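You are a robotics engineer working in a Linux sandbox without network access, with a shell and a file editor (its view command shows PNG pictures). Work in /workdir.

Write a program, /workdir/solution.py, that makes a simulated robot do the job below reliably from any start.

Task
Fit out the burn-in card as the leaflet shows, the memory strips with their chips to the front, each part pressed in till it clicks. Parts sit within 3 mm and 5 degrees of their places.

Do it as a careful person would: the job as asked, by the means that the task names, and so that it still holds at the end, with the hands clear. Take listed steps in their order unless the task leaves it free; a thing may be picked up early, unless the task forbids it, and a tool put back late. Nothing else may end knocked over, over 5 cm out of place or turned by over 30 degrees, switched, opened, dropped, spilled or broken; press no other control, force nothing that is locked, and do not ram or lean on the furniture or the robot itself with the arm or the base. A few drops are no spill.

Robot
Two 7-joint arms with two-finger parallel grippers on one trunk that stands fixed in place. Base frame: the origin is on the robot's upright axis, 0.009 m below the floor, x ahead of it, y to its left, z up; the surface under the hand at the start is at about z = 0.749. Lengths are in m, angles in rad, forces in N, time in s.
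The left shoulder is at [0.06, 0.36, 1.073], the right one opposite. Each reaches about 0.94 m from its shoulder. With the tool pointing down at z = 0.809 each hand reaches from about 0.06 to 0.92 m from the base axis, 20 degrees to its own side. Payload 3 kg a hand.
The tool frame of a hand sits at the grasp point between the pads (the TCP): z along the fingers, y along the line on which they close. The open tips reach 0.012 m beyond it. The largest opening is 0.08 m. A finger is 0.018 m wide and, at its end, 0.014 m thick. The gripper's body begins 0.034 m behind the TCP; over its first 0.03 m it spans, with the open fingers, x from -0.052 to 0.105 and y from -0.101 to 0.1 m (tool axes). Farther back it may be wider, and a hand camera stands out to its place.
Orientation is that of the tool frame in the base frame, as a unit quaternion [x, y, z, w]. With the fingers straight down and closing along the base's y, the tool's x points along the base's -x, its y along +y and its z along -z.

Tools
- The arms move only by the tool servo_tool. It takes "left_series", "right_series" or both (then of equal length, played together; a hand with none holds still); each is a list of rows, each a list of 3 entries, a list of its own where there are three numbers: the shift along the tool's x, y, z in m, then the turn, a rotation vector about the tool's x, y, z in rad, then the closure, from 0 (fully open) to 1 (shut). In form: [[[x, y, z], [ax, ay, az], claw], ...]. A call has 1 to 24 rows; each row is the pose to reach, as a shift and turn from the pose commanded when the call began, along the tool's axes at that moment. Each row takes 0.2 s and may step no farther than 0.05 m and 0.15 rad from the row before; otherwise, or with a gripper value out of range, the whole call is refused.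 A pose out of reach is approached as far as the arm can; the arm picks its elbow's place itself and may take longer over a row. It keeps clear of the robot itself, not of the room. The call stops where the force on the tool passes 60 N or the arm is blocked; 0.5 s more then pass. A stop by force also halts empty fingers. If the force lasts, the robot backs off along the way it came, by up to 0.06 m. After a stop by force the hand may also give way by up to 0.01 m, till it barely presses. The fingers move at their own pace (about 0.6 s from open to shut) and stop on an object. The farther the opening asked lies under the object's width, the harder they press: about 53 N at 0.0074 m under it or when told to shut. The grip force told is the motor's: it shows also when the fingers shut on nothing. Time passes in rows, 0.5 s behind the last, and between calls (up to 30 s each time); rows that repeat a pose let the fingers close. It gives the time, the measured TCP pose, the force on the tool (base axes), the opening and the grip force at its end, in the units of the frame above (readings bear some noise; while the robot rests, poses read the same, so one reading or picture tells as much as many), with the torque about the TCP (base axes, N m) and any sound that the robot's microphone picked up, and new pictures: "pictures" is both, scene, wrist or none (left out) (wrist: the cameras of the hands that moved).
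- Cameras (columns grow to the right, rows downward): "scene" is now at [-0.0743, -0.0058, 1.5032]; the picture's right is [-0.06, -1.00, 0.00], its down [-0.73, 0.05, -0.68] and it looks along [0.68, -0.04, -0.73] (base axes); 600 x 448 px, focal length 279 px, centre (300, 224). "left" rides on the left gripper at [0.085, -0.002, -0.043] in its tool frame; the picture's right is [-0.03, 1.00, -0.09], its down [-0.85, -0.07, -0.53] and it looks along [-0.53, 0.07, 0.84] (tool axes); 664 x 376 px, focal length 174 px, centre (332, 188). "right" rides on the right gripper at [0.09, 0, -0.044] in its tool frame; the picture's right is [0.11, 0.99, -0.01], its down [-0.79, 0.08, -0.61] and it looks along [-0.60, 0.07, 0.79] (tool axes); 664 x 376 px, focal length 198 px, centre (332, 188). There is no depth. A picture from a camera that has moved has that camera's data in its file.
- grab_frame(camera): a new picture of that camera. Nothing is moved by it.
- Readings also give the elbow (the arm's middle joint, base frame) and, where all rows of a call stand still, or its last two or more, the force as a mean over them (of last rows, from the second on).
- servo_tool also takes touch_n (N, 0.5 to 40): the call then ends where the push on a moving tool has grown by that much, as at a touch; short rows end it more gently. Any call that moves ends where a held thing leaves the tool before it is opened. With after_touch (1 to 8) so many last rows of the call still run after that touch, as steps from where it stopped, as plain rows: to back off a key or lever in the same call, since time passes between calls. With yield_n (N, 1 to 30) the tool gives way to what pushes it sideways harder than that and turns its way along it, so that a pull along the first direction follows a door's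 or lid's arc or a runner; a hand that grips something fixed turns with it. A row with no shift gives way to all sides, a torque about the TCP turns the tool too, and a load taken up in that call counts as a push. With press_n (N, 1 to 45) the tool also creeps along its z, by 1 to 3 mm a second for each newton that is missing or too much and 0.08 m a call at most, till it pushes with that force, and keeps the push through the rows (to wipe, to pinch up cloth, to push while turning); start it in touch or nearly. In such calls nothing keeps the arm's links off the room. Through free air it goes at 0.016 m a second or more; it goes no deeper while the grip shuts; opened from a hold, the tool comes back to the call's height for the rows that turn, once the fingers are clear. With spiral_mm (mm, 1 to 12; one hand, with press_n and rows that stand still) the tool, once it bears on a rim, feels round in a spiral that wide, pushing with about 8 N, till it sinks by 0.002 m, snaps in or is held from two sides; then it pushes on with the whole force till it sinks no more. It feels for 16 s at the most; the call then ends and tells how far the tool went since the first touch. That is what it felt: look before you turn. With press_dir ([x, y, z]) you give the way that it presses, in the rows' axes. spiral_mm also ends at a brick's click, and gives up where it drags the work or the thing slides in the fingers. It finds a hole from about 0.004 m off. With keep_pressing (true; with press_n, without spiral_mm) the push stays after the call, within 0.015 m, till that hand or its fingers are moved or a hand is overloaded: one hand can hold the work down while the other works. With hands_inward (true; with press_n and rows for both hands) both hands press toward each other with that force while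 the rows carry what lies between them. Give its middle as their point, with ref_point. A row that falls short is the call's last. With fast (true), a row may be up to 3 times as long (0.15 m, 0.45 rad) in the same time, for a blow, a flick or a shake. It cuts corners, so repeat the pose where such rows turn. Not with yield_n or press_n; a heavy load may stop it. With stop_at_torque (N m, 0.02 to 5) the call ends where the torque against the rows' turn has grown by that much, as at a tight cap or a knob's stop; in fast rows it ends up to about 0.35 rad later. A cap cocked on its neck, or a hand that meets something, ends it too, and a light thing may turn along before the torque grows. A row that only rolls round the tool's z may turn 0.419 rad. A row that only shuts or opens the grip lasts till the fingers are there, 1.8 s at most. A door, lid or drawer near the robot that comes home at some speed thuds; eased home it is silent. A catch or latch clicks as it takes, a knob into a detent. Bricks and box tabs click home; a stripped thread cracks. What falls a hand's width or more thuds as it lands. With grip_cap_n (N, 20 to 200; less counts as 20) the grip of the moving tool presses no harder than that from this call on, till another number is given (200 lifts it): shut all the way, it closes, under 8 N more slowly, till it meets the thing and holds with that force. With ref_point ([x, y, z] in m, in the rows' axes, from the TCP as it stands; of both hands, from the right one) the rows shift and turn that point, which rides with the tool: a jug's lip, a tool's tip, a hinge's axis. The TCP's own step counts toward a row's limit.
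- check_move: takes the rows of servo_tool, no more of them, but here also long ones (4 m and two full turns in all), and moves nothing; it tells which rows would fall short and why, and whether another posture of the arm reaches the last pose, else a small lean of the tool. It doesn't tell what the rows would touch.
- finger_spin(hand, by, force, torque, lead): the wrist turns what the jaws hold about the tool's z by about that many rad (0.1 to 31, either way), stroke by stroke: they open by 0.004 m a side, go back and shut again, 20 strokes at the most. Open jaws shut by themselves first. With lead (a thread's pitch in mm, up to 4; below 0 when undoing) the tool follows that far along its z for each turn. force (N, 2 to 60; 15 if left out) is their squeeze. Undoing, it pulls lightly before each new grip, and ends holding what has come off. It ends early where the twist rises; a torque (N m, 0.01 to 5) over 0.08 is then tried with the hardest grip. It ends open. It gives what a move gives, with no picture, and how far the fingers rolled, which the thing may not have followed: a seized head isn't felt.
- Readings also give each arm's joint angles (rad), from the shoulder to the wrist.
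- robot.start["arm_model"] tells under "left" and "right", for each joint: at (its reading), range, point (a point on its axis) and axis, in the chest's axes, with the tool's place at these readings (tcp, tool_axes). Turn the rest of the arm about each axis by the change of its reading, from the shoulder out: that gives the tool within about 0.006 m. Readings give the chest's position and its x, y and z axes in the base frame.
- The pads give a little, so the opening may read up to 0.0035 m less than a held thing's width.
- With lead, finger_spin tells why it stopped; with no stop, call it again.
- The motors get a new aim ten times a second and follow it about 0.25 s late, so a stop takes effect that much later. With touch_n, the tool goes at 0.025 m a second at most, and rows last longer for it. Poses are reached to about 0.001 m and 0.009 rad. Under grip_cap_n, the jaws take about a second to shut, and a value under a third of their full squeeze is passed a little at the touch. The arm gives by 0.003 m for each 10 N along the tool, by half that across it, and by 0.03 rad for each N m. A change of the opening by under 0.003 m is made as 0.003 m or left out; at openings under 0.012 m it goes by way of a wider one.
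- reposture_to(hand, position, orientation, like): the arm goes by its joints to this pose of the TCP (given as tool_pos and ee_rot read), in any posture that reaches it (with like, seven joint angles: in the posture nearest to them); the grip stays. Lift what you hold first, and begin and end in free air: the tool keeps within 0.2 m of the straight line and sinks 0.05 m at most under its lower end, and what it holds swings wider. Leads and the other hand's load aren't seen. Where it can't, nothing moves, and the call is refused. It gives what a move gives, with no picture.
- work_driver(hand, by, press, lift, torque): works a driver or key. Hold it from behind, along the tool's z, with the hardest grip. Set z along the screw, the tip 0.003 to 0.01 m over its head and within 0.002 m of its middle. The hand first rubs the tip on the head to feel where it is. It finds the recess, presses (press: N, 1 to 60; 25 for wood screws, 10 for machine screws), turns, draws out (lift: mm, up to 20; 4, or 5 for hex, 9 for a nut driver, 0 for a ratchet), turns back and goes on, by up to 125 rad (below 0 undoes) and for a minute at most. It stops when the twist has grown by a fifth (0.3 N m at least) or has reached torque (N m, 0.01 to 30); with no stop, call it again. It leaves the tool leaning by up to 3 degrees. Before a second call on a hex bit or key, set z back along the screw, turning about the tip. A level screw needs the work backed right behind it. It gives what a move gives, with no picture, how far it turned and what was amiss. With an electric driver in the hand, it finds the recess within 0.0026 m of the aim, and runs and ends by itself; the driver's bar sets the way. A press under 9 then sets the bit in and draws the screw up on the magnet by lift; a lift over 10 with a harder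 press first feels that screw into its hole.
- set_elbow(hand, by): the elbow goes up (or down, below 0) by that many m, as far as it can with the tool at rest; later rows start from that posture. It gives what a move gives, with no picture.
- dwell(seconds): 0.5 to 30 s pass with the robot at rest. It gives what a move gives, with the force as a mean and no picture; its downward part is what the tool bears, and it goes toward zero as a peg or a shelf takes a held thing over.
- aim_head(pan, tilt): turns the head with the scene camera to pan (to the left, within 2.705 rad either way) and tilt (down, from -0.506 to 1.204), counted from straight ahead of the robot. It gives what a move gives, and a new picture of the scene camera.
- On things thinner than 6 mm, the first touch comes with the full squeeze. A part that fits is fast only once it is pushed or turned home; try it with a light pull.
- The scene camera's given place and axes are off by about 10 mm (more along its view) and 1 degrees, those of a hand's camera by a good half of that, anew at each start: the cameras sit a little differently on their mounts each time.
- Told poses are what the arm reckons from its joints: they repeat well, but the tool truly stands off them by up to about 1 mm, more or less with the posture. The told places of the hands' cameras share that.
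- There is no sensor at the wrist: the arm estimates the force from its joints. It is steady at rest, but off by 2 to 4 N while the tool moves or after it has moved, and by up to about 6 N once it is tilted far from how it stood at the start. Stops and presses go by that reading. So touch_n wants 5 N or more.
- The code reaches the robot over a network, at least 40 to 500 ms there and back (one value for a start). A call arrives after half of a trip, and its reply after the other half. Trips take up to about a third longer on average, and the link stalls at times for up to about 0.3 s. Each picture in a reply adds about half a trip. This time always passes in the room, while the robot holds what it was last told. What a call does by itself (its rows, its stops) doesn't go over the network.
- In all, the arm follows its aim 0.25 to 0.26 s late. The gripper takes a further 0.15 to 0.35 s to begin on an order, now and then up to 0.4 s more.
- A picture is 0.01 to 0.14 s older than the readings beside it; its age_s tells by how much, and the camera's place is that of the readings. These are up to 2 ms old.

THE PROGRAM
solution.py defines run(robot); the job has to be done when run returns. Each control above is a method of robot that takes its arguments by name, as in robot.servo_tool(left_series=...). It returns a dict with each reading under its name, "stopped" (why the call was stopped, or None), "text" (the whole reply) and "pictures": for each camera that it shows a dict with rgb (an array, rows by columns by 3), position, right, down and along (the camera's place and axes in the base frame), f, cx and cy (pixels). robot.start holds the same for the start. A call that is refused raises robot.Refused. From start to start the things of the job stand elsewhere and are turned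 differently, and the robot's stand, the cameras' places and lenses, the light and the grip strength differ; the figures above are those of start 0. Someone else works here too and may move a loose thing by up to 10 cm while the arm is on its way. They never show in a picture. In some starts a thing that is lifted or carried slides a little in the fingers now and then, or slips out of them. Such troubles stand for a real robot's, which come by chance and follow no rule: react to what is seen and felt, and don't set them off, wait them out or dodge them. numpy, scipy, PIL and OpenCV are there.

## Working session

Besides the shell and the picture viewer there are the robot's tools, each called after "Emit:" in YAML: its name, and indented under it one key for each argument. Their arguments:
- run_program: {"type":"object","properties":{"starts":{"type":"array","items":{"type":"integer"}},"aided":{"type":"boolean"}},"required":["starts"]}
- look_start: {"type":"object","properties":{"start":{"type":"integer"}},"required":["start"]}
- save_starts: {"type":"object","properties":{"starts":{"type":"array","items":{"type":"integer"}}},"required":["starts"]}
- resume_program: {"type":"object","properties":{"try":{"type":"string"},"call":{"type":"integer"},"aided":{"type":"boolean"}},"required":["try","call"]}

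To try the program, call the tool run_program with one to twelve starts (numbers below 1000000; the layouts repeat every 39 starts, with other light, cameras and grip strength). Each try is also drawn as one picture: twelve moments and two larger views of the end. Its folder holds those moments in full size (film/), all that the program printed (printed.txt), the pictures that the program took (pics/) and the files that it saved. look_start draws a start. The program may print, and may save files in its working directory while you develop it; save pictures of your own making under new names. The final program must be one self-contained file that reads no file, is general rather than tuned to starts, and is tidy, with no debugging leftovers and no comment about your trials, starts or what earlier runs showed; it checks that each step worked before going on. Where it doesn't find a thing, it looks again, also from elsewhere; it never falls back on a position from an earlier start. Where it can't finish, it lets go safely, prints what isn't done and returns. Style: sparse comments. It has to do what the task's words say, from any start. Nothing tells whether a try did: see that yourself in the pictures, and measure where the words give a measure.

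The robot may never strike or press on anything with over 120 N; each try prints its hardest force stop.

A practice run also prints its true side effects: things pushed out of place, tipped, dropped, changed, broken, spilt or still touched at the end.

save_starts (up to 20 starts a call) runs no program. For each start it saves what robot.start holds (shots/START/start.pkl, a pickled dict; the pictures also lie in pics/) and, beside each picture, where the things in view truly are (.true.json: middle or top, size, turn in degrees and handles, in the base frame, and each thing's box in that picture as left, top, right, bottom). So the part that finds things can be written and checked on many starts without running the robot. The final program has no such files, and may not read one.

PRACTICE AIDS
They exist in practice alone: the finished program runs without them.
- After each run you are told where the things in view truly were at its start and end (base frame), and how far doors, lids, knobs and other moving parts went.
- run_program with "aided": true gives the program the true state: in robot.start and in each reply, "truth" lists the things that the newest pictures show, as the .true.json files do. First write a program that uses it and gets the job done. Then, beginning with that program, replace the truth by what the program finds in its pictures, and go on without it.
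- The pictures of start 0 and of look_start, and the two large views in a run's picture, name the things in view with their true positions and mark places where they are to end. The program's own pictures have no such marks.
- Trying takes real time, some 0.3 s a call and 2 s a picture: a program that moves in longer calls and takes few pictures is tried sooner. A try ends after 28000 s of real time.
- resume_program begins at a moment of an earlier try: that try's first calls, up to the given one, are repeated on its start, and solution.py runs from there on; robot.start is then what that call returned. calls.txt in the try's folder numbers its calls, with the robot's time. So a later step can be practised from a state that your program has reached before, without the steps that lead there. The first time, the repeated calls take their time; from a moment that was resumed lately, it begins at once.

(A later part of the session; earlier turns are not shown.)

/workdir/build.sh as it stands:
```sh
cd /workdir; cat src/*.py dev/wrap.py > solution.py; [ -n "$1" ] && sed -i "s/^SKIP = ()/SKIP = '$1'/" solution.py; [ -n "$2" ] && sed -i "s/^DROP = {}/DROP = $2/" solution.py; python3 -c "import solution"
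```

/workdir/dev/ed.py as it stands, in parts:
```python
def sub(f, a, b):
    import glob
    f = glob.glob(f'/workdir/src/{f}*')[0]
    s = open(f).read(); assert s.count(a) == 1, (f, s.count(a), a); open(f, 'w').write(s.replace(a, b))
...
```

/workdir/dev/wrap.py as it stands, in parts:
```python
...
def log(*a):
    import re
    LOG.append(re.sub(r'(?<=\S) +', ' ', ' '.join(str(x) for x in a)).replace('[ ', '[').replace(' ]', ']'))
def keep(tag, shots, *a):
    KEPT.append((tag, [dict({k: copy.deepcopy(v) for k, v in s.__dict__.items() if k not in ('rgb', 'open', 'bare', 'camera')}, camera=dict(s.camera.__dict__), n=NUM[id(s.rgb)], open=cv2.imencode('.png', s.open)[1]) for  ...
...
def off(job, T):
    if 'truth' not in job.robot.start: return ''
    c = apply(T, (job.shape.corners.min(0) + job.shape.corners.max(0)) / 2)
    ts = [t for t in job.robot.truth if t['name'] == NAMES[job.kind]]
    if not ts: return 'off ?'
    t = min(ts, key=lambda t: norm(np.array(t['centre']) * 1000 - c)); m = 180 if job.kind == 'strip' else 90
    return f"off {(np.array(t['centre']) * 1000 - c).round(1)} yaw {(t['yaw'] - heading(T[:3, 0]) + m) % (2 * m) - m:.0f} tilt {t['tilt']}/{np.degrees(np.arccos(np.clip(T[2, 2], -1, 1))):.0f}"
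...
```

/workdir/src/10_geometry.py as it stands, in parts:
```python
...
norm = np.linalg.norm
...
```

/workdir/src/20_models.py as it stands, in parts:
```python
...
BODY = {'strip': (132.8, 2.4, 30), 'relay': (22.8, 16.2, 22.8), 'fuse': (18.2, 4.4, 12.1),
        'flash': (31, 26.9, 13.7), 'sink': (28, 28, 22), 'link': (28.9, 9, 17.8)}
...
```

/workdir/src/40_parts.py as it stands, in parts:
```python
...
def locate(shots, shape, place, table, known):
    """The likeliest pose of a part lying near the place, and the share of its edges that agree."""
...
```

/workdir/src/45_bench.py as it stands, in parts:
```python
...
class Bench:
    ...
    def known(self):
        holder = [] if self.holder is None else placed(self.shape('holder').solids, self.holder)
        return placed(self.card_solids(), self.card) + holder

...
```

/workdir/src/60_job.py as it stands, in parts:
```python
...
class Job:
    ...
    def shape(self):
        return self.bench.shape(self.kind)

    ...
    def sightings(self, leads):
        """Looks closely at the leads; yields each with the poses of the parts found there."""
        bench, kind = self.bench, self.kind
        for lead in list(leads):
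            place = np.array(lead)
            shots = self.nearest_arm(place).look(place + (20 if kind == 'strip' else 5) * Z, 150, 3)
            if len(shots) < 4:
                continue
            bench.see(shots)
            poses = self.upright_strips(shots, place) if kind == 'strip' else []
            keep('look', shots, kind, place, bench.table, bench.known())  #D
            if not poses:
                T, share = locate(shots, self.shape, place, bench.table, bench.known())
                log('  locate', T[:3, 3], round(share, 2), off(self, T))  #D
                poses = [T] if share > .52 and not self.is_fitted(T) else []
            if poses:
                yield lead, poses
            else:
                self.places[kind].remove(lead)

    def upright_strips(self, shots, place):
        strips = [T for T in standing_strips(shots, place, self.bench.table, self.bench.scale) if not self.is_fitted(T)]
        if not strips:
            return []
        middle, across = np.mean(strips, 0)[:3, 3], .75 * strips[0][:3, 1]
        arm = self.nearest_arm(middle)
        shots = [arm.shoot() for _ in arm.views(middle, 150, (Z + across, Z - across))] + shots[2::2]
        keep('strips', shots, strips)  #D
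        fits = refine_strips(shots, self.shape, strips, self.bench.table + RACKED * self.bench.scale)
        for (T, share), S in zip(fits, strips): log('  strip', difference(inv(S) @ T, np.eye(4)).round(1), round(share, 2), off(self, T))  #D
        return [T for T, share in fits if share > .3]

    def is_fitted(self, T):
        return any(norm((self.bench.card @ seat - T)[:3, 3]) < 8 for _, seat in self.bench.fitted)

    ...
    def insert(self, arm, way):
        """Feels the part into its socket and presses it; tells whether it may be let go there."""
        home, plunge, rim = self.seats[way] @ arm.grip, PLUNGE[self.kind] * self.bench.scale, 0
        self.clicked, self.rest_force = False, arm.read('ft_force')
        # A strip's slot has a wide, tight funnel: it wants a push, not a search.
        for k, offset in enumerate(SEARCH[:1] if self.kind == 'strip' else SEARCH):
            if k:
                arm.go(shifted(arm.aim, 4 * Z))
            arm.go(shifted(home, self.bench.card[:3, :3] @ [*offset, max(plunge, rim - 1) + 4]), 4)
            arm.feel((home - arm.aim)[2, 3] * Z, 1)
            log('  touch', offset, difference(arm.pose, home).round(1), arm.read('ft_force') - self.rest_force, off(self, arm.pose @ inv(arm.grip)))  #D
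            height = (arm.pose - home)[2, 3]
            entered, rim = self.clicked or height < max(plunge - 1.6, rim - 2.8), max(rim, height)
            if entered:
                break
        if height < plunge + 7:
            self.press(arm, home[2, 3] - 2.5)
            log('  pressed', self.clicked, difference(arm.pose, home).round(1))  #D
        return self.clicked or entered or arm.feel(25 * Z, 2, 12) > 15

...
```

```bash
cd /workdir && cat src/45_bench.py src/50_arm.py
```

```text
# ---------------------------------------------------------------- the bench

class Bench:
    """What is known of the card, the plug holder and everything else on the bench."""

    def __init__(self):
        self.card, self.table, self.scale, self.holder = frame([650, 0, 755]), 755 - BOARD, 1., None
        self.fitted, self.pairs, self.cloud = [], [], np.zeros((0, 3))
        self.chart()

    def shape(self, kind):
        return shape_of(kind, self.scale)

    def seats(self, kind, mouth):
        """The poses in which a part may sit in its socket."""
        corners = self.shape(kind).corners
        foot = corners[corners[:, 2] < corners[:, 2].min() + .1].mean(0)
        seat = self.card @ frame((mouth - PLUNGE[kind] * Z) * self.scale - foot)
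        return seat @ BOTH_WAYS[:1 if kind == 'strip' else 2]

    def card_solids(self):
        solids = [(material, points * self.scale) for material, points in card_solids()]
        return solids + [solid for kind, T in self.fitted for solid in placed(self.shape(kind).solids, T)]

    def known(self):
        holder = [] if self.holder is None else placed(self.shape('holder').solids, self.holder)
        return placed(self.card_solids(), self.card) + holder

    def see(self, shots):
        """Takes in stereo pairs of shots."""
        points = np.vstack([stereo(a, b) for a, b in zip(shots[::2], shots[1::2])])
        points = np.vstack([self.cloud, points[points[:, 2] > self.table + 3]])
        _, distinct = np.unique((points / 1.4).astype(int) @ [2 ** 24, 2 ** 12, 1], return_index=True)
        self.cloud = without_strays(carve(points[distinct], shots), self.table)
        self.chart()

    def beside(self, solids, margin):
        """The cloud without the points over or under the solids."""
        return self.cloud[Relief(*AREA).add_solids(solids).grown(margin).depth(self.cloud) < -500]

    def chart(self, modelled=(), margin=5, others=()):
        """Draws the height maps, in which the others stand in for the cloud at the modelled solids."""
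        self.exact = Relief(*AREA, self.table).add_solids([points for _, points in self.known()] + list(others))
        cloud = self.beside([apply(self.card, self.card_solids()[0][1]), *modelled], margin)
        self.seen = Relief(*AREA).add_points(cloud[self.exact.grown(4).depth(cloud) < 0])
        heights = np.maximum(self.seen.heights, np.where(self.exact.heights > self.table + .1, self.exact.heights, -1e3))
        self.near, self.wide = Relief(*AREA, heights).grown(3), Relief(*AREA, np.maximum(heights, self.table)).grown(12)

    def crowding(self, poses, gap):
        """A cost for how near the hand comes to things in each pose; endless where it would hit them."""
        costs = []
        for k in range(0, len(poses), 200):
            fingers, body = (apply(poses[k:k + 200], points) for points in hand_points(round(gap)))
            hits = (self.exact.depth(fingers).max(1) > .5) | (self.near.depth(body).max(1) > 0)
            hits |= body[..., 2].min(1) < self.table + 3
            cost = np.clip(self.near.depth(fingers), 0, 6).sum(1) / 120 + np.clip(self.seen.depth(fingers), 0, 8).sum(1) / 25
            costs += list(np.where(hits, np.inf, cost + np.clip(self.wide.depth(body).max(1), 0, 12) / 8))
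        return np.array(costs)

    def tightness(self, poses, gap):
        """A cost for poses in which the fingertips only just miss a known solid."""
        beside = Relief(*AREA, cv2.dilate(self.exact.heights, None))
        return np.clip(beside.depth(apply(poses, fingertips(gap))).max(1, initial=0) - .5, 0, 4)

    def lumps(self):
        """The middles of unknown things that are about as large as the heat sink."""
        tops = Relief(*AREA).add_points(self.cloud[self.exact.grown(3).depth(self.cloud) < -7]).grown(3).heights
        for window in ndimage.find_objects(ndimage.label(tops > 0)[0]):
            low, high = np.array([(k.start, k.stop) for k in window]).T * AREA[2] + AREA[0]
            if 24 < min(high - low) and max(high - low) < 60 and 20 < tops[window].max() - self.table < 80:
                yield np.r_[(low + high) / 2, max(tops[window].max() - 26, self.table + 5)]

    def in_sight(self, place, eyes):
        rays = place + 12 * Z + unit(eyes - place)[:, None] * np.arange(45, 200, 4)[:, None]
        return (self.near.depth(rays) > 0).sum(1) < 2


@lru_cache
def shape_of(kind, scale):
    return Shape(MODELS[kind], scale, {'holder': 3, 'strip': 2}.get(kind, 1.2))


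def placed(solids, T):
    return [(material, apply(T, points)) for material, points in solids]


# ---------------------------------------------------------------- ways to hold a part

AREA = (200, -750), (1200, 750), 1.5
SLACK = 7


def skin(solids, spacing):
    points, random = [], np.random.default_rng(0)
    for corners in solids:
        for a, b, c in corners[ConvexHull(corners).simplices]:
            points += list(random.dirichlet([.5] * 3, int(2 * norm(np.cross(b - a, c - a)) / spacing ** 2)) @ [a, b, c])
    _, distinct = np.unique(np.round(np.array(points) / spacing), axis=0, return_index=True)
    return np.vstack([*solids, np.array(points)[distinct]])


@lru_cache
def hand_points(gap):
    solids = hand_solids(gap)
    return skin(solids[-4:], 3.5), skin(solids[:-4], 15)


def fingertips(gap):
    return np.array([(x, side * (gap / 2 + y), z) for x in range(-9, 10, 3) for y in np.linspace(-2, 14, 6)
                     for side in (-1, 1) for z in (12, 7, 2)])


@lru_cache
def hand_relief(gap):
    """The room that a hand takes up while it comes along its z and closes to the gap."""
    area, solids = ((-200, -200), (200, 200), .5), hand_solids(gap)
    relief = Relief(*area).add_solids(solids[-4:] + hand_solids(gap + SLACK)[-4:]).grown(1.2)
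    relief.heights = np.maximum(relief.heights, Relief(*area).add_solids(solids[:-4]).grown(2.5).heights)
    return relief


def hold_costs(grips, half):
    """Costs of tool poses in a part's frame: for a weak hold, and for pressing the part in like that."""
    weak, awkward = [], []
    for grip in grips:
        across = np.eye(3)[abs(grip[:3, 1]).argmax()]
        face = face_points(tuple(half * (1 - across)))
        x, _, z = ((face - grip[:3, 3]) @ grip[:3, :3]).T
        contact = face[(abs(x) < 8.4) & (z > -9.5) & (z < 11.6)]
        share = min(len(contact) / np.prod(np.minimum(4 * half * (1 - across) + 1, 34)), 1)
        middle, extent = (contact.mean(0), norm(contact.std(0)) + .1) if len(contact) else (half, .1)
        weak.append(.6 * (1 / share - 1) + norm(middle) / 40 if share > .15 else np.inf)
        awkward.append(6 * norm(middle[:2]) / half[0] + 4 / extent + 8 * (1 + grip[2, 2]) if grip[2, 2] < -.74 else np.inf)
    return np.array(weak), np.array(awkward)


@lru_cache
def face_points(half):
    return np.array(list(itertools.product(*[np.linspace(-h, h, int(4 * h) + 1) for h in half])))


@lru_cache
def grips_of(kind, scale):
    """For each way of closing on the part: the width, tool poses in the part's frame, and their two costs."""
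    half, groups = np.array(BODY[kind]) * scale / 2, []
    sides = (0, 10, 20, 32, 45) if kind == 'strip' else (0, 4, 8, 10, 12)
    offsets = itertools.product(sorted({*sides, *np.negative(sides)}), [0], np.array([-7, -4, -2.5, -1.7, -.8, .8, 2, 4, 6.5]) - 12)
    offsets = frame(list(offsets))
    for axis in (Y, Z) if kind == 'strip' else (X, Y):
        width, start = 2 * half @ axis, Y if axis[2] else -Z
        turns = [turn(axis * k) @ np.c_[np.cross(way * axis, start), way * axis, start]
                 for k in range(0, 360, 10) for way in (1, -1)]
        grips = (frame(R=np.array(turns))[:, None] @ offsets).reshape(-1, 4, 4)
        closed = Relief((-200, -200), (200, 200), .5).add_solids(hand_solids(width + 2.6))
        grips = grips[[closed.depth(apply(T, shape_of(kind, scale).edge)).max() < -2 for T in inv(grips)]]
        weak, awkward = hold_costs(grips, half)
        groups.append((width, *(each[weak < np.inf] for each in (grips, weak, awkward))))
    return groups


def rough_grips(shape, T):
    """For each direction of closing, the width of the part at T and tool poses that hold it anyhow."""
    corners = apply(T, shape.corners) - T[:3, 3]
    offsets = frame(list(itertools.product(range(-10, 11, 2), [0], (-8, -11.2, -10.5 - corners[:, 2].max() / 2))))
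    for azimuth in range(0, 360, 6):
        turns = np.array([tool(azimuth, tilt) for tilt in (-24, -12, 0, 12, 21, 30, 45)])
        span = corners @ turns[0, :, 1]
        if np.ptp(span) < 55:
            middle = T[:3, 3] + turns[0, :, 1] * (span.min() + span.max()) / 2
            yield np.ptp(span), (frame(middle, turns)[:, None] @ offsets).reshape(-1, 4, 4)


def facing(a, b, side):
    """The part's axes such that a hand along its a comes from above on that side, and one along its b from the other."""
    up, across = -unit(a + b), unit(b - a) * side
    return np.stack([np.cross(across, up), across, up], -2)


def best_takers(grips, width, takers, room=0):
    """For each grip, the cheapest of the takers (cost, width, grip) for which it leaves room, and the cost."""
    costs, choices = np.full(len(grips), np.inf), np.zeros(len(grips), int)
    points = np.vstack([*hand_points(round(width)), hand_points(round(width + SLACK))[0]])
    tips = np.array([(x, y * (width / 2 + 1), z) for x in (-8, 8) for y in (-1, 1) for z in (-9, 2, 11)])
    for index, (cost, other_width, other) in enumerate(takers):
        apart = np.degrees(np.arccos(np.clip(grips[:, :3, 2] @ other[:3, 2], -1, 1)))
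        total = cost + ((apart - 85) / 35) ** 2
        k = np.flatnonzero((apart > 45) & (total < costs - .1))
        for some in (tips, points[::12], points):
            k = k[hand_relief(other_width).depth(apply(inv(other) @ grips[k], some)).max(1) < -room]
        costs[k], choices[k] = total[k], index
    return costs, choices


# ---------------------------------------------------------------- the arms

class Arm:
    def __init__(self, job, name, side):
        self.job, self.name, self.side = job, name, side
        self.shoulder = np.array([60, 360 * side, 1073])
        self.camera, self.offset = Camera(), np.zeros(3)
        self.aim, self.jaws = self.pose, 80
        self.load = self.grip = None

    def read(self, what):
        return np.array(self.job.reply[f'{self.name}_{what}'])

    @property
    def other(self):
        return next(arm for arm in self.job.arms if arm is not self)

    @property
    def home(self):
        """Where the hand waits: aside, or low over the mat while it holds something."""
        return frame(self.job.station + 110 * Z if self.load else [490, 500 * self.side, 960], tool(180, 20))

    @property
    def pose(self):
        return frame(self.read('tool_pos') * 1000 + self.offset, Rotation.from_quat(self.read('ee_rot')).as_matrix())

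    @property
    def gap(self):
        return float(self.read('opening')) * 1000

    @property
    def is_empty(self):
        return self.gap < .35

    @property
    def elbow_swing(self):
        return abs(np.degrees(self.read('joint angles')[2]))

    @property
    def carried(self):
        return [apply(inv(self.grip), self.load.corners)] if self.load else []

    def posture(self, T):
        """With the elbow up: the wrist's distance from the shoulder, its bend and twist, and the forearm's roll."""
        z = T[..., :3, 2]
        back = T[..., :3, 3] - 207 * z - self.shoulder
        out = unit(back * [1, 1, 0])
        for _ in range(4):
            wrist = back - 88 * out
            stretch, ahead = norm(wrist, axis=-1, keepdims=True), unit(wrist * [1, 1, 0])
            dip = np.arccos(np.minimum((stretch ** 2 + 47624) / (786 * stretch), 1)) + .21 - np.arcsin(unit(wrist)[..., 2:])
            forearm = ahead * np.cos(dip) - Z * np.sin(dip)
            hinge = unit(np.cross(forearm, z) + .06 * np.cross(Z, ahead))
            out = unit(np.cross(z, hinge))
        twist = wrap(45 - self.side * angle(out, -T[..., :3, 0], z))
        return stretch[..., 0], angle(forearm, z, hinge), twist, angle(np.cross(Z, ahead), hinge, forearm)

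    def strain(self, T):
        """0 for an easy pose, over 1 for one that is likely out of reach."""
        stretch, bend, twist, roll = self.posture(T)
        x, y, _ = np.moveaxis(T[..., :3, 3] - 207 * T[..., :3, 2], -1, 0)
        return np.max([0 * bend, (stretch - 670) / 42, (360 - stretch) / 90, (abs(twist) - 120) / 36, (45 - bend) / 33,
                       (abs(roll) - 100) / 35, (330 - x) / 70, (-self.side * y - 130) / 100], 0)

    def coordinates(self, T):
        """Place, lean and azimuth of a tool pose, the azimuth counted the way that the wrist winds."""
        lean, like, twist = swing(-Z, T[:3, 2]), T, self.posture(T)[2]
        if norm(difference(T, self.aim)[3:]) < 10:
            like, twist = self.aim, np.degrees(self.read('joint angles')[6]) + 45
        rough = heading(like[:3, 3] - 200 * like[:3, 2] - self.shoulder) + 180 + self.side * (twist - 45)
        return np.r_[T[:3, 3], lean, rough + wrap(heading(turn(-lean) @ T[:3, 0]) - rough)]

    def line(self, start, goal, step=40):
        a = self.coordinates(start)
        d = self.coordinates(goal) - a
        count = int(max(norm(d[:3]) / step, (norm(d[3:6]) + abs(d[6])) / 7.5)) + 1
        return [frame(c[:3], turn(c[3:6]) @ tool(c[6])) for c in a + np.outer(np.arange(1, count + 1) / count, d)]

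    def route(self, goal):
        """Up, across at a height that clears everything, and down."""
        fingers, body = hand_points(round(self.gap))
        points = np.vstack([fingers[::5], body] + ([skin(self.carried, 8)] if self.load else []))
        level = min(self.aim[2, 3], goal[2, 3])
        while True:
            start, end = (shifted(T, max(level - T[2, 3], 0) * Z) for T in (self.aim, goal))
            depth = self.job.bench.wide.depth(apply(np.array(self.line(start, end, 15)), points)).max() + 8
            if depth < 0 or level > 1080:
                return self.line(self.aim, start) + self.line(start, end) + [end] + self.line(end, goal, 25) + [goal]
            level += depth + 3

    def rows(self, poses):
        rows, v = [], np.zeros(3)
        for D in inv(self.aim) @ np.array(poses):
            short = turn_of(D[:3, :3])
            v = min(short, short - 360 * unit(short), key=lambda w: norm(w - v))
            rows.append([(D[:3, 3] / 1000).tolist(), np.radians(v).tolist(), float(1 - self.jaws / 80)])
        return {f'{self.name}_series': rows}

    def reaches(self, goal):
        path = self.line(self.aim, goal)
        path = path[::-1][::len(path) // 6 + 1][::-1]
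        text = self.job.robot.check_move(**self.rows(path + [goal]))['text']
        if 'other arm' in text and (self.other.load or self.other.park()):
            return bool(self.other.load) or self.reaches(goal)
        if 'short by' in text: log('check', len(path) + 1, np.round(self.posture(goal)), text[:130])  #D
        if 'short by' in text and ('another posture' in text or '(row 1:' in text) and self.park():
            return self.reaches(goal)
        return 'short by' not in text

    def play(self, poses, **options):
        """Follows the poses; tells whether the move ended early."""
        for k in range(0, len(poses), 24):
            chunk = poses[k:k + 24]
            reply = self.job.note(self.job.robot.servo_tool(**self.rows(chunk), **options))
            early = bool(reply['stopped']) or 'out of reach' in reply['text']
            if early and not ('touch_n' in options and 'as much as' in str(reply['stopped'])): log('!', self.name, chunk[-1][:3, 3].round(), str(reply['stopped'])[:200], [l[:200] for l in reply['text'].split('\n') if 'out of reach' in l])  #D
            self.aim = self.pose if early else chunk[-1]
            if early:
                return True
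        return False

    def go(self, goal, step=40):
        if self.play(self.line(self.aim, goal, step) + [goal]) and not self.is_at(goal):
            raise Trouble('the arm was held up')

    def is_at(self, goal):
        return norm(difference(self.pose, goal)) < 3

    def travel(self, goal, together=False):
        if not together:
            self.other.park()
        for attempt in range(4):
            if attempt == 2:
                self.park()
            self.play(self.route(goal))
            if self.is_at(goal):
                return
            self.aim = self.pose
        raise Trouble('the arm was held up')

    def park(self):
        """Gets out of the way and brings the elbow back up; tells whether that took a move."""
        if self.is_at(self.home):
            return False
        if self.load:
            self.other.park()
        if self.play(self.route(self.home)):
            self.play(self.route(self.home))
        if self.elbow_swing > 30 or not self.is_at(self.home):
            with contextlib.suppress(self.job.robot.Refused):
                log('  reposture', self.name, self.read('joint angles'))  #D
                self.job.note(self.job.robot.reposture_to(
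                    hand=self.name, position=((self.home[:3, 3] - self.offset) / 1000).tolist(),
                    orientation=Rotation.from_matrix(self.home[:3, :3]).as_quat().tolist(),
                    like=[-.3, .1, 0, 2.3, 0, 1.15, -.2]))
                log('   ->', self.read('joint angles'))  #D
                self.aim = self.pose
        return self.is_at(self.home)

    def visit(self, goal):
        """Goes to a viewpoint if that is in reach; tells whether it got about there."""
        if self.reaches(goal):
            self.other.park()
            self.play(self.route(goal))
        return norm(difference(self.pose, goal)) < 5

    def approach(self, goal):
        """Viewpoints on the way in to the other hand."""
        aside = (goal[..., :3, :3] @ EYE) * X
        return [shifted(goal, x * unit(aside) - .5 * aside + [0, 75 * self.side, 5]) for x in (-60, 60)] + [goal @ frame(-45 * Z)]

    def feel(self, way, step, force=7):
        """Shifts the tool till it meets something; gives the way that is left."""
        goal, rest = shifted(self.aim, way), self.read('ft_force')
        for _ in range(4):
            if not self.play(self.line(self.aim, goal, step), touch_n=force):
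                return 0.
            left = (goal - self.pose)[:3, 3] @ unit(way)
            if norm(difference(self.pose, shifted(goal, -left * unit(way)))) < 2:
                self.aim = shifted(goal, -left * unit(way))
            if (rest - self.read('ft_force')) @ unit(way) > force / 2:
                break
        return left

    def set_jaws(self, gap, **options):
        self.jaws = gap
        self.play([self.aim] * 2, **options)

    def close_on(self, shape, T, width, leeway=4):
        """Grips the part at T; a strip is held only lightly by its edges."""
        edgewise = self.job.kind == 'strip' and abs(self.aim[:3, 1] @ T[:3, 2]) > .7
        self.set_jaws(0, grip_cap_n=20 if edgewise else 200)
        log('  closed', round(width, 1), round(self.gap, 1), self.read('grasp_force'), self.read('ft_force'))  #D
        if self.is_empty or not width - leeway < self.gap < width + 2:
            self.let_go(width + SLACK)
            raise Trouble('the fingers missed it')
        self.load, self.grip = shape, centred(inv(T) @ self.pose)
        if width < 3 and self.gap < .6 * width:  # only the strip's board is between the pads
            self.grip = shifted(self.grip, .7 * Y)

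    def wiggle_up(self):
        sway = np.outer(np.resize((.7, .7, -.7, -.7), 16), self.aim[:3, 1])
        self.play([*shifted(self.aim, sway + np.outer(.75 * np.arange(1, 17), Z)), shifted(self.aim, 16 * Z)])

    def let_go(self, gap=None):
        self.load = None
        self.set_jaws(gap or min(self.gap + SLACK - .5, 80))
        self.go(self.aim @ frame(-40 * Z), 10)

    def shoot(self, base=np.eye(4)):
        picture = self.job.robot.grab_frame(camera=self.name)['pictures'][self.name]
        shot, solids = Shot(picture, self.camera, base @ frame(self.offset)), hand_solids(self.gap)
        shot.cover([apply(base @ self.pose, points) for points in solids[:1] + solids[-4:] + self.carried])
        return shot

    def shoot_other(self):
        """A shot of what the other hand holds, in that hand's frame."""
        shot, gap = self.shoot(inv(self.other.pose)), self.other.gap
        shot.cover([solid for solid in hand_solids(gap)[-4:] if shot.eye[1] * np.sign(solid[0, 1]) > gap / 2])
        return shot

    def shoot_pair(self, baseline):
        first = self.shoot()
        self.play(self.aim @ frame(np.outer((.5, 1, 1), Y * baseline)))
        second = self.shoot()
        return [first, second] if norm(second.eye - first.eye) > .7 * baseline else []

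    def views(self, place, distance, wanted, baseline=0):
        """Brings the camera to free viewpoints of the place, one for each wanted direction; None is any new one."""
        bench, random = self.job.bench, self.job.random
        choices = itertools.product(np.arange(0, 360, 20) + random.uniform(0, 20), (-15, 0, 15, 30, 45), (-22, 0, 14, 26), (1, 1.3))
        choices = np.array(list(choices))
        poses = np.array([viewpoint(place, azimuth, tilt, distance * far, down) for azimuth, tilt, down, far in choices])
        eyes = apply(poses, EYE[None])[:, 0]
        sights, strain = unit(eyes - place), np.maximum(self.strain(poses), self.strain(poses @ frame(Y * baseline)))
        costs = strain / 3 + abs(choices[:, 1]) / 250 + abs(choices[:, 2]) / 130 + choices[:, 3] + abs(self.posture(poses)[2]) / 900
        points = np.vstack([each[::3] for each in hand_points(80)])
        points = np.vstack([points, points + Y * baseline])
        k = np.flatnonzero((strain < .9) & (sights[:, 2] > .62) & bench.in_sight(place, eyes) & (poses[:, 2, 3] > bench.table + 55))
        k, done = k[bench.wide.depth(apply(poses[k], points)).max(1) < -8], []
        while len(k) and len(done) < len(wanted):
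            if wanted[len(done)] is None:
                gain = np.min([np.minimum(norm(sights[k] - sight, axis=1) - .4 * n, .6) for n, sight in enumerate(done)], 0)
            else:
                gain = -np.maximum(norm(sights[k] - unit(wanted[len(done)]), axis=1), .15)
            best = k[np.argmax(2 * gain - costs[k])]
            k = k[k != best]
            if self.visit(poses[best]):
                if self.jaws < 80 and not self.load:
                    self.set_jaws(80)
                done.append(sights[best])
                yield

    def look(self, place, distance, count):
        if self.elbow_swing > 60:
            self.park()
        baseline = distance / 5.8
        wanted = [Z, None, None][:count]
        return [shot for _ in self.views(place, distance, wanted, baseline) for shot in self.shoot_pair(baseline)]


EYE = np.array([87., 0, -43])


def viewpoint(target, azimuth, tilt, distance, down=0):
    """The tool pose from which the hand's camera has the target that many degrees below its middle."""
    R, slant = tool(azimuth, tilt), np.radians(34 + down)
    return frame(target - R @ (EYE + distance * np.array([-np.sin(slant), 0, np.cos(slant)])), R)


def centred(grip):
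    """The grip as it is once the fingers have squared and centred the part."""
    axis = np.round(grip[:3, 1])
    if abs(grip[:3, 1]).max() < .97:
        return grip
    return nudged(grip, np.r_[-axis * (grip[:3, 3] @ axis), swing(grip[:3, 1], axis)])
```

```bash
cd /workdir && cat dev/wrap.py dev/lib.py dev/ed.py dev/tr.sh dev/seg.sh dev/sim.py
```

```text
import pickle, time, traceback, copy
np.set_printoptions(suppress=True, precision=2, linewidth=200)
SKIP = ()
DROP = {}
DICE = np.random.default_rng()
KEPT, LOG, JOB, FAILS = [], [], [], []
NAMES = {'flash': 'flash carrier', 'sink': 'heat sink', 'relay': 'orange relay', 'fuse': 'blade fuse', 'link': 'bias link', 'strip': 'memory strip'}
def log(*a):
    import re
    LOG.append(re.sub(r'(?<=\S) +', ' ', ' '.join(str(x) for x in a)).replace('[ ', '[').replace(' ]', ']'))
def keep(tag, shots, *a):
    KEPT.append((tag, [dict({k: copy.deepcopy(v) for k, v in s.__dict__.items() if k not in ('rgb', 'open', 'bare', 'camera')}, camera=dict(s.camera.__dict__), n=NUM[id(s.rgb)], open=cv2.imencode('.png', s.open)[1]) for s in shots], copy.deepcopy(a), len(LOG)))
NUM, Q = {}, []
def off(job, T):
    if 'truth' not in job.robot.start: return ''
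    c = apply(T, (job.shape.corners.min(0) + job.shape.corners.max(0)) / 2)
    ts = [t for t in job.robot.truth if t['name'] == NAMES[job.kind]]
    if not ts: return 'off ?'
    t = min(ts, key=lambda t: norm(np.array(t['centre']) * 1000 - c)); m = 180 if job.kind == 'strip' else 90
    return f"off {(np.array(t['centre']) * 1000 - c).round(1)} yaw {(t['yaw'] - heading(T[:3, 0]) + m) % (2 * m) - m:.0f} tilt {t['tilt']}/{np.degrees(np.arccos(np.clip(T[2, 2], -1, 1))):.0f}"
class Spy:
    def __init__(s, r): s.r, s.truth, s.n, s.calls = r, [], 0, 0
    def __getattr__(s, k):
        f = getattr(s.r, k)
        if k in ('start', 'Refused'): return f
        def g(**kw):
            hit = None
            if k == 'servo_tool' and DROP and len(kw) == 1:
                (key, rows), = kw.items(); arm = JOB[0].arms[key[0] == 'l']; job = JOB[0]
                steps = norm(np.diff([[0, 0, 0]] + [row[0] for row in rows], axis=0), axis=1)
                if arm.load and not arm.other.load and steps.sum() > .08:
                    hit = next((i for i in range(len(rows) - 1) if DICE.random() < DROP.get(job.kind, DROP.get('', 0)) * steps[i]), None)
            if hit is not None:
                loose = float(1 - min(arm.gap + 12, 80) / 80)
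                f(**{key: [[a, b, c if i < hit - 1 else loose] for i, (a, b, c) in enumerate(rows[:hit + 2])]})
                r = dict(f(**{key: [[[0, 0, 0], [0, 0, 0], 1.]] * 2}), stopped='dropped')
            else: r = f(**kw)
            s.calls += 1
            if 'left_elbow' in r: Q.append((s.calls, len(LOG), r['time_s'], *[np.r_[r[n + '_joint angles'], r[n + '_elbow'], r[n + '_tool_pos'], r[n + '_ee_rot'], r[n + '_opening'], r[n + '_ft_force']] for n in ('right', 'left')]))
            if r.get('truth'): s.truth = r['truth']
            if k == 'grab_frame': NUM[id(r['pictures'][kw['camera']]['rgb'])] = s.n; s.n += 1
            return r
        return g
_run, _Job = run, Job
def Job(robot):
    JOB.append(_Job(robot)); return JOB[-1]
def run(robot):
    t0, spy = time.process_time(), Spy(robot)
    try: _run(spy)
    except Exception: log('CRASH', traceback.format_exc()[-900:])
    open('log.txt', 'w').write('\n'.join(LOG) + '\n')
    pickle.dump(Q, open('q.pkl', 'wb'))
    pickle.dump((JOB[0].bench.scale, KEPT), open('kept.pkl', 'wb'))
    print('fitted', len(JOB[0].bench.fitted), 'calls', spy.calls, 'pics', spy.n, 'cpu', round(time.process_time() - t0), [l[8:50] if l[0] == 'T' else l[-200:] for l in LOG if l.startswith(('TROUBLE', 'CRASH'))][:8])
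import sys, glob, pickle, time, os
os.environ['OMP_NUM_THREADS'] = os.environ['OPENBLAS_NUM_THREADS'] = '1'
sys.path.insert(0, '/workdir')
from mont import grid, up, wr
for _f in sorted(glob.glob('/workdir/src/*.py')): exec(compile(open(_f).read(), _f, 'exec'))
np.set_printoptions(suppress=True, precision=2, linewidth=200)
def load(run):
    if isinstance(run, int): run = [r for r in sorted(glob.glob(f'/workdir/runs/*_start{run}')) if os.path.exists(r + '/data.pkl')][-1]
    d = pickle.load(open(run + '/data.pkl', 'rb'))
    files = sorted((f for f in glob.glob(run + '/pics/*.png') if not os.path.basename(f).startswith('000_')), key=lambda f: int(os.path.basename(f).split('_')[0]))
    cams = {k: Camera() for k in ('left', 'right')}
    for k in cams: cams[k].error = d['err'][k]
    if os.path.exists(run + '/cal.pkl'):
        d['cal'] = pickle.load(open(run + '/cal.pkl', 'rb'))
        for k in cams: cams[k].error, cams[k].gain = d['cal'][k][2:]
        d['card'], d['scale'] = d['cal']['right'][0], (d['cal']['right'][1] + d['cal']['left'][1]) / 2
    d['table'] = d['card'][2, 3] - BOARD * d['scale']
    shots = []
    for f, l in zip(files, d['log']):
        s = Shot(dict(l['pic'], rgb=cv2.imread(f)[..., ::-1].copy()), cams[l['arm']], np.eye(4))
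        h=hand_solids(l['gap']); s.cover([apply(l['hand'],q) for q in h[:1]+h[-4:]])
        s.tag, s.arm, s.truth, s.q = l['tag'], l['arm'], l.get('truth'), l.get('q')
        shots.append(s)
    d['shots'], d['cams'], d['run'] = shots, cams, run
    front=apply(d['card'],np.array([(x,y,-BOARD) for x in range(-200,201,20) for y in range(-220,-99,20)]))
    for k in cams:
        cams[k].mat=np.median(np.vstack([sample(s.rgb,s.project(front)[None])[0][s.sees(front)] for s in shots if s.arm==k and s.tag=='cal']),0)
    return d
def overlay(shot, shape, T, s=4, pad=8, gamma=.7, colour=(255, 0, 255), more=()):
    u = shot.project(apply(T, shape.corners))
    a = np.maximum(u.min(0).astype(int) - pad, 0); b = u.max(0).astype(int) + pad
    crop = shot.rgb[a[1]:b[1], a[0]:b[0]]
    if not crop.size: return np.zeros((8, 8, 3), np.uint8)
    im = up((255 * (crop / 255.) ** gamma).astype(np.uint8), s)
    for sh, TT, col in [(shape, T, colour)] + list(more):
        if col is None: continue
        k = sh.visible_edges(apply(inv(TT), shot.eye))
        for q in (shot.project(apply(TT, sh.edge[k])) - a + .5) * s - .5: cv2.circle(im, (int(q[0] * 8), int(q[1] * 8)), 7, col, -1, cv2.LINE_AA, 3)
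    return im
ALL = (0, 1, 2, 3, 6, 9, 10, 12, 14, 15, 17, 18, 50)
KIND = {'flash carrier': 'flash', 'heat sink': 'sink', 'orange relay': 'relay', 'blade fuse': 'fuse', 'bias link': 'link', 'memory strip': 'strip', 'memory strip holder': 'rack', 'plug holder': 'holder'}
def groups(d):
    g = {}
    for s in d['shots']:
        if isinstance(s.tag, tuple): g.setdefault(s.tag[1], []).append(s)
    return sorted([(KIND[v[0].tag[0]], np.array(v[0].tag[2]) * 1000, v) for v in g.values()], key=lambda e: e[0])
def crop(s, p, half, z):
    u = s.project(np.array(p, float))
    return up(cv2.getRectSubPix(s.rgb, (2 * half, 2 * half), (round(u[0]) + .5, round(u[1]) + .5)), z)
cv2.setNumThreads(1)
def pmap(f, xs):
    from multiprocessing import Pool
    return Pool(2).map(f, xs, 1)
def kept(run, tags=None):
    if isinstance(run, int): run = [r for r in sorted(glob.glob(f'/workdir/runs/*_start{run}')) if os.path.exists(r + '/kept.pkl')][-1]
    scale, K = pickle.load(open(run + '/kept.pkl', 'rb'))
    files = sorted((f for f in glob.glob(run + '/pics/*.png') if not os.path.basename(f).startswith('000_')), key=lambda f: int(os.path.basename(f).split('_')[0]))
    out = []
    for tag, shots, a, line in K:
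        if tags and tag not in tags: continue
        S = []
        for e in shots:
            s = Shot.__new__(Shot); s.__dict__.update(e); s.camera = Camera(); s.camera.__dict__.update(e['camera'])
            s.rgb = cv2.imread(files[e['n']])[..., ::-1].copy(); s.open = cv2.imdecode(e['open'], 0); S.append(s)
        out.append((S, *a))
    return scale, out
def sub(f, a, b):
    import glob
    f = glob.glob(f'/workdir/src/{f}*')[0]
    s = open(f).read(); assert s.count(a) == 1, (f, s.count(a), a); open(f, 'w').write(s.replace(a, b))
def between(f, a, b, new):
    import glob
    f = glob.glob(f'/workdir/src/{f}*')[0]
    s = open(f).read(); assert s.count(a) == 1, (f, s.count(a), a)
    i = s.index(a); k = s.index(b, i + 1) if b else len(s)
    open(f, 'w').write(s[:i] + new + s[k:])
# usage: tr.sh start [before]
r=$(ls -d /workdir/runs/*_start$1 | tail -1); echo "== $r"
grep -n -v "push\|heard\|track\|^leads\|^holder\|fitted off" $r/log.txt | grep -B${2:-5} "TROUBLE\|CRASH" | cut -c1-${3:-170}
# usage: seg.sh start from-pattern lines
r=$(ls -d /workdir/runs/*_start$1 | tail -1); echo "== $r"
grep -v "push\|track\|^holder\|reposture\|   ->\|^  strip\|  change\|  down\|  confirm\|  taker" $r/log.txt | grep -m1 -A${3:-40} "$2" | cut -c1-${4:-150}
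from lib import *
import lib
lib.log=log=lambda *a: print(*a)
lib.keep=lambda *a: None
lib.off=lambda *a: ''
class R:
    start={f'{n}_{k}':v for n in('left','right') for k,v in dict(tool_pos=[.4,0,1.],ee_rot=[0,1,0,0],opening=.08).items()}
def job_from(run, n=0):
    scale,K=kept(run,['survey'])
    j=Job(R()); b=j.bench; b.scale=scale
    j.survey_shots,b.cloud,b.card,b.holder,b.fitted=K[n]; b.chart()
    return j
def upto(j,n):
    so=[(k,m) for k,ms in STEPS for m in ms]; b=j.bench
    b.fitted=[(k,inv(b.card)@b.seats(k,m)[0]) for k,m in so[:n]]; b.chart(); j.kind,j.mouth=so[n]
```

```bash
cd /workdir && sed -n 295,322p src/60_job.py; ls runs | tail -12; df -h /workdir | tail -1
```

```text
    def pick(self, lead, poses):
        """Takes up one of the parts at the poses, if there is a way; gives the arm that holds it."""
        bench, shape = self.bench, self.shape
        solids, margin, ways = [apply(T, shape.corners) for T in poses], 12 if self.kind == 'strip' else 5, []
        for T, solid in zip(poses, solids):
            bench.chart(solids, margin, [other for other in solids if other is not solid])
            ways += self.ways_to_pick(T)
        ways.sort(key=lambda way: way.cost)
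        bench.chart()
        way = next((way for way in ways[:5] + ways[5:100:5] if way.arm.reaches(way.part @ way.grip)), None)
        if not way:
            log('  no way', len(ways), ways[:1] and ways[0][0])  #D
            return None
        log('  pick', way.arm.name, round(way.cost, 1), 'rough' * way.rough, 'w', round(way.width), 'tilt', round(norm(way.arm.coordinates(way.part @ way.grip)[3:6])), 'grip', way.grip[:3, 3], off(self, way.part))  #D
        self.failed.append(way.part @ way.grip)
        self.take(way)
        self.places[self.kind].sort(key=lambda other: other == lead and len(poses) == 1)
        bench.cloud = bench.beside([apply(way.part, shape.corners)], margin)
        bench.chart()
        if way.rough:
            raise Trouble('it has to be laid in the open first')
        return way.arm

    def take(self, way):
        """Checks on the way down that the part is still there, grips it and lifts it free of any holder."""
        _, arm, T, grip, width, rough = way
        arm.jaws, above = width + SLACK, T @ grip @ frame(-45 * Z)
022_start4
022_start5
023_start10
023_start11
023_start6
023_start7
023_start8
023_start9
024_start12
024_start13
024_start14
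024_start9
/dev/vda        252G  6.6G   75G   9% /
```

```bash
cd /workdir/dev && python3 - <<'E'
from ed import *
sub('60',"""            poses = self.upright_strips(shots, place) if kind == 'strip' else []
            keep('look', shots, kind, place, bench.table, bench.known())  #D
            if not poses:
                T, share = locate(shots, self.shape, place, bench.table, bench.known())
                log('  locate', T[:3, 3], round(share, 2), off(self, T))  #D
                poses = [T] if share > .52 and not self.is_fitted(T) else []
            if poses:
""","""            keep('look', shots, kind, place, bench.table, bench.known())  #D
            poses = (kind == 'strip' and self.upright_strips(shots, place)) or self.loose_part(shots, place)
            if poses:
""")
sub('60',"""    def upright_strips(self, shots, place):
""","""    def loose_part(self, shots, place):
        \"\"\"The part's pose in a list, which is empty if it doesn't fit the shots or another kind fits them better.\"\"\"
        bench = self.bench
        T, share = locate(shots, self.shape, place, bench.table, bench.known())
        log('  locate', T[:3, 3], round(share, 2), off(self, T))  #D
        if share < .5 or self.is_fitted(T):
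            return []
        for kind in set(BODY) - {self.kind, 'strip'} if share < .7 and self.kind != 'strip' else ():
            rival, rival_share = locate(shots, bench.shape(kind), place, bench.table, bench.known())
            if rival_share > share and norm((rival - T)[:3, 3]) < 18:
                log('  rather', kind, round(rival_share, 2))  #D
                return []
        return [T]

    def upright_strips(self, shots, place):
""")
sub('60',"""            if entered:
                break
        if height < plunge + 7:
""","""            if entered or height > plunge + 7:
                break
        if height < plunge + 7:
""")
E
cd .. && bash build.sh "relay fuse flash sink link" "{'strip':1.2}"
```

```text
(no output)
```

Emit:
run_program:
  starts: [15,16,17,18]
  aided: true

```text
start 15: the program ran to its end; ended at 1087 s after 757 calls; force stops 0; side effects: none; picture: runs/025_start15/film.png
truly, at the start (base frame, m): memory strip middle [0.575, 0.134, 0.771], turned -26.0 degrees; memory strip middle [0.564, 0.113, 0.771], turned -26.0 degrees; memory strip middle [0.554, 0.092, 0.771], turned -26.0 degrees; memory strip middle [0.544, 0.07, 0.771], turned -26.0 degrees; flash carrier middle [0.512, -0.387, 0.76], turned -22.0 degrees; flash carrier middle [0.753, -0.303, 0.76], turned -169.0 degrees; heat sink middle [0.746, -0.156, 0.76], turned -72.0 degrees; orange relay middle [0.442, -0.257, 0.757], turned -11.0 degrees; blade fuse middle [0.73, -0.432, 0.752], turned 99.0 degrees; blade fuse middle [0.756, -0.369, 0.752], turned -42.0 degrees; bias link middle [0.391, -0.246, 0.754], turned 144.0 degrees; bias link middle [0.737, -0.223, 0.754], turned 42.0 degrees; scorched contact block middle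 [0.537, -0.471, 0.763], turned -96.0 degrees; plug holder middle [0.609, -0.313, 0.757], turned -96.0 degrees; spare part pad middle [0.537, -0.471, 0.752], turned -96.0 degrees; cube sensor middle [0.618, 0.194, 0.767], turned -112.0 degrees
truly, at the end (base frame, m): memory strip middle [0.636, -0.104, 0.78], turned -98.0 degrees; memory strip middle [0.66, -0.107, 0.78], turned -98.0 degrees; memory strip middle [0.611, -0.101, 0.781], turned -98.0 degrees; memory strip middle [0.685, -0.11, 0.78], turned -98.0 degrees; flash carrier middle [0.512, -0.387, 0.76], turned -22.0 degrees; flash carrier middle [0.753, -0.303, 0.76], turned -169.0 degrees; heat sink middle [0.746, -0.156, 0.76], turned -72.0 degrees; orange relay middle [0.442, -0.257, 0.757], turned -11.0 degrees; blade fuse middle [0.756, -0.369, 0.752], turned -42.0 degrees; bias link middle [0.391, -0.246, 0.754], turned 144.0 degrees; bias link middle [0.737, -0.223, 0.754], turned 42.0 degrees; scorched contact block middle [0.537, -0.471, 0.763], turned -96.0 degrees; spare part pad middle [0.537, -0.471, 0.752], turned -96.0 degrees; socket thumb nut middle [0.587, -0.628, 0.809], turned -51.0 degrees; fixture plate middle [0.587, 0.401, 0.807], turned -67.0 degrees; pressure plate middle [0.61, -0.655, 0.798], turned -51.0 degrees
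fitted 4 calls 757 pics 234 cpu 115 ['it slipped out of the fingers', 'the arm was held up', 'it slipped out of the fingers']

start 16: the program ran to its end; ended at 1045 s after 798 calls; force stops 0; side effects: none; picture: runs/025_start16/film.png
truly, at the start (base frame, m): memory strip middle [0.676, 0.281, 0.77], turned 0.0 degrees; memory strip middle [0.673, 0.249, 0.77], turned -3.0 degrees; memory strip middle [0.671, 0.226, 0.77], turned -3.0 degrees; memory strip middle [0.67, 0.204, 0.77], turned -3.0 degrees; flash carrier middle [0.814, -0.235, 0.76], turned 63.0 degrees; flash carrier middle [0.538, -0.18, 0.76], turned 130.0 degrees; heat sink middle [0.482, -0.043, 0.76], turned -64.0 degrees; orange relay middle [0.415, -0.04, 0.757], turned 121.0 degrees; blade fuse middle [0.501, 0.032, 0.752], turned -123.0 degrees; blade fuse middle [0.667, -0.232, 0.752], turned 11.0 degrees; bias link middle [0.796, -0.04, 0.754], turned 17.0 degrees; bias link middle [0.867, -0.174, 0.754], turned 97.0 degrees; spacer sleeve middle [0.665, 0.362, 0.79], turned -88.0 degrees; clamp thumb nut middle [0.605, 0.359, 0.764], turned -88.0 degrees; spacer sleeve middle [0.662, 0.416, 0.79], turned -88.0 degrees; memory strip holder middle [0.672, 0.239, 0.758], turned -93.0 degrees
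truly, at the end (base frame, m): memory strip middle [0.675, 0.304, 0.754], turned -1.0 degrees; memory strip middle [0.658, 0.067, 0.78], turned -95.0 degrees; memory strip middle [0.682, 0.065, 0.779], turned -95.0 degrees; memory strip middle [0.706, 0.062, 0.779], turned -95.0 degrees; flash carrier middle [0.814, -0.235, 0.76], turned 63.0 degrees; flash carrier middle [0.538, -0.18, 0.76], turned 130.0 degrees; heat sink middle [0.482, -0.043, 0.76], turned -64.0 degrees; orange relay middle [0.415, -0.04, 0.757], turned 121.0 degrees; blade fuse middle [0.501, 0.032, 0.752], turned -123.0 degrees; blade fuse middle [0.667, -0.232, 0.752], turned 11.0 degrees; bias link middle [0.796, -0.04, 0.754], turned 17.0 degrees; bias link middle [0.867, -0.174, 0.754], turned 97.0 degrees; fixture plate middle [0.519, 0.579, 0.803], turned -84.0 degrees; round sensor middle [0.545, 0.41, 0.77], turned -88.0 degrees; socket thumb nut middle [0.669, -0.441, 0.817], turned -82.0 degrees; socket thumb nut middle [0.68, -0.521, 0.817], turned -82.0 degrees
fitted 3 calls 798 pics 279 cpu 133 ["it wasn't found where a hand can take it", 'the arm was held up', "it wasn't found where a hand can take it", "it wasn't found where a hand can take it", "it wasn't found where a hand can take it", "it wasn't found where a hand can take it"]

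start 17: the program ran to its end; ended at 1804 s after 1197 calls; force stops 2, the hardest at 103 N; side effects: none; picture: runs/025_start17/film.png
truly, at the start (base frame, m): memory strip middle [0.636, 0.249, 0.76], turned -16.0 degrees; memory strip middle [0.629, 0.226, 0.76], turned -16.0 degrees; memory strip middle [0.623, 0.204, 0.76], turned -16.0 degrees; memory strip middle [0.616, 0.181, 0.76], turned -16.0 degrees; flash carrier middle [0.778, -0.151, 0.752], turned -110.0 degrees; flash carrier middle [0.709, -0.137, 0.755], turned -35.0 degrees; heat sink middle [0.799, -0.21, 0.75], turned 152.0 degrees; orange relay middle [0.528, 0.123, 0.747], turned -147.0 degrees; blade fuse middle [0.602, -0.285, 0.741], turned -174.0 degrees; blade fuse middle [0.508, -0.061, 0.741], turned -72.0 degrees; bias link middle [0.734, -0.289, 0.743], turned 149.0 degrees; bias link middle [0.526, 0.045, 0.743], turned -151.0 degrees; plug holder middle [0.663, -0.182, 0.746], turned -92.0 degrees; scorched contact block middle [0.632, -0.361, 0.753], turned -109.0 degrees; spare part pad middle [0.632, -0.361, 0.742]; socket thumb nut middle [0.553, -0.471, 0.803], turned -47.0 degrees
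truly, at the end (base frame, m): memory strip middle [0.661, 0.112, 0.764], turned -66.0 degrees; memory strip middle [0.403, -0.066, 0.74], turned -118.0 degrees; memory strip middle [0.73, 0.039, 0.769], turned -83.0 degrees; memory strip middle [0.579, 0.159, 0.74], turned -14.0 degrees; flash carrier middle [0.778, -0.151, 0.752], turned -110.0 degrees; flash carrier middle [0.709, -0.137, 0.755], turned -35.0 degrees; heat sink middle [0.799, -0.21, 0.75], turned 152.0 degrees; orange relay middle [0.528, 0.123, 0.747], turned -147.0 degrees; blade fuse middle [0.602, -0.285, 0.741], turned -174.0 degrees; blade fuse middle [0.508, -0.061, 0.741], turned -72.0 degrees; bias link middle [0.734, -0.289, 0.743], turned 149.0 degrees; bias link middle [0.526, 0.045, 0.743], turned -151.0 degrees; socket thumb nut middle [0.553, -0.471, 0.803], turned -47.0 degrees; pressure plate middle [0.579, -0.499, 0.791], turned -47.0 degrees; socket thumb nut middle [0.606, -0.527, 0.803], turned -47.0 degrees; guide frame middle [0.579, -0.499, 0.776], turned -47.0 degrees
fitted 2 calls 1193 pics 348 cpu 152 ['it slipped out of the fingers', 'it slipped out of the fingers', "it can't be fitted as it is held", 'it slipped out of the fingers', 'it slipped out of the fingers', 'something is in the way of the fingers', 'something is in the way of the fingers', 'the fingers missed it']

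start 18: the program ran to its end; ended at 1139 s after 681 calls; force stops 0; side effects: none; picture: runs/025_start18/film.png
truly, at the start (base frame, m): memory strip middle [0.716, 0.171, 0.757], turned -48.0 degrees; memory strip middle [0.701, 0.157, 0.757], turned 132.0 degrees; memory strip middle [0.684, 0.142, 0.757], turned 132.0 degrees; memory strip middle [0.667, 0.126, 0.757], turned 132.0 degrees; flash carrier middle [0.681, -0.371, 0.747], turned -22.0 degrees; flash carrier middle [0.765, -0.411, 0.747], turned -119.0 degrees; heat sink middle [0.842, -0.221, 0.747], turned 78.0 degrees; orange relay middle [0.507, -0.196, 0.745], turned -178.0 degrees; blade fuse middle [0.503, -0.1, 0.739], turned 70.0 degrees; blade fuse middle [0.547, -0.142, 0.739], turned 65.0 degrees; bias link middle [0.576, -0.064, 0.741], turned -140.0 degrees; bias link middle [0.777, -0.219, 0.745], turned 134.0 degrees; scorched contact block middle [0.572, -0.378, 0.752], turned -59.0 degrees; spare part pad middle [0.572, -0.378, 0.74]; socket thumb nut middle [0.6, -0.503, 0.804], turned -55.0 degrees; plug holder middle [0.684, -0.245, 0.744], turned -111.0 degrees
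truly, at the end (base frame, m): memory strip middle [0.733, -0.043, 0.767], turned -99.0 degrees; memory strip middle [0.757, -0.047, 0.767], turned -100.0 degrees; memory strip middle [0.78, -0.051, 0.767], turned -100.0 degrees; memory strip middle [0.804, -0.055, 0.767], turned -100.0 degrees; flash carrier middle [0.681, -0.371, 0.747], turned -22.0 degrees; flash carrier middle [0.765, -0.411, 0.747], turned -119.0 degrees; heat sink middle [0.842, -0.221, 0.747], turned 78.0 degrees; orange relay middle [0.507, -0.196, 0.745], turned -178.0 degrees; blade fuse middle [0.503, -0.1, 0.739], turned 70.0 degrees; blade fuse middle [0.547, -0.142, 0.739], turned 65.0 degrees; bias link middle [0.576, -0.064, 0.741], turned -140.0 degrees; bias link middle [0.777, -0.219, 0.745], turned 134.0 degrees; socket thumb nut middle [0.6, -0.503, 0.804], turned -55.0 degrees; pressure plate middle [0.623, -0.536, 0.792], turned -55.0 degrees; socket thumb nut middle [0.646, -0.569, 0.804], turned -55.0 degrees; guide frame middle [0.623, -0.536, 0.776], turned -55.0 degrees
fitted 4 calls 679 pics 202 cpu 104 ["it can't be fitted as it is held", 'it slipped out of the fingers', 'it slipped out of the fingers']
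```

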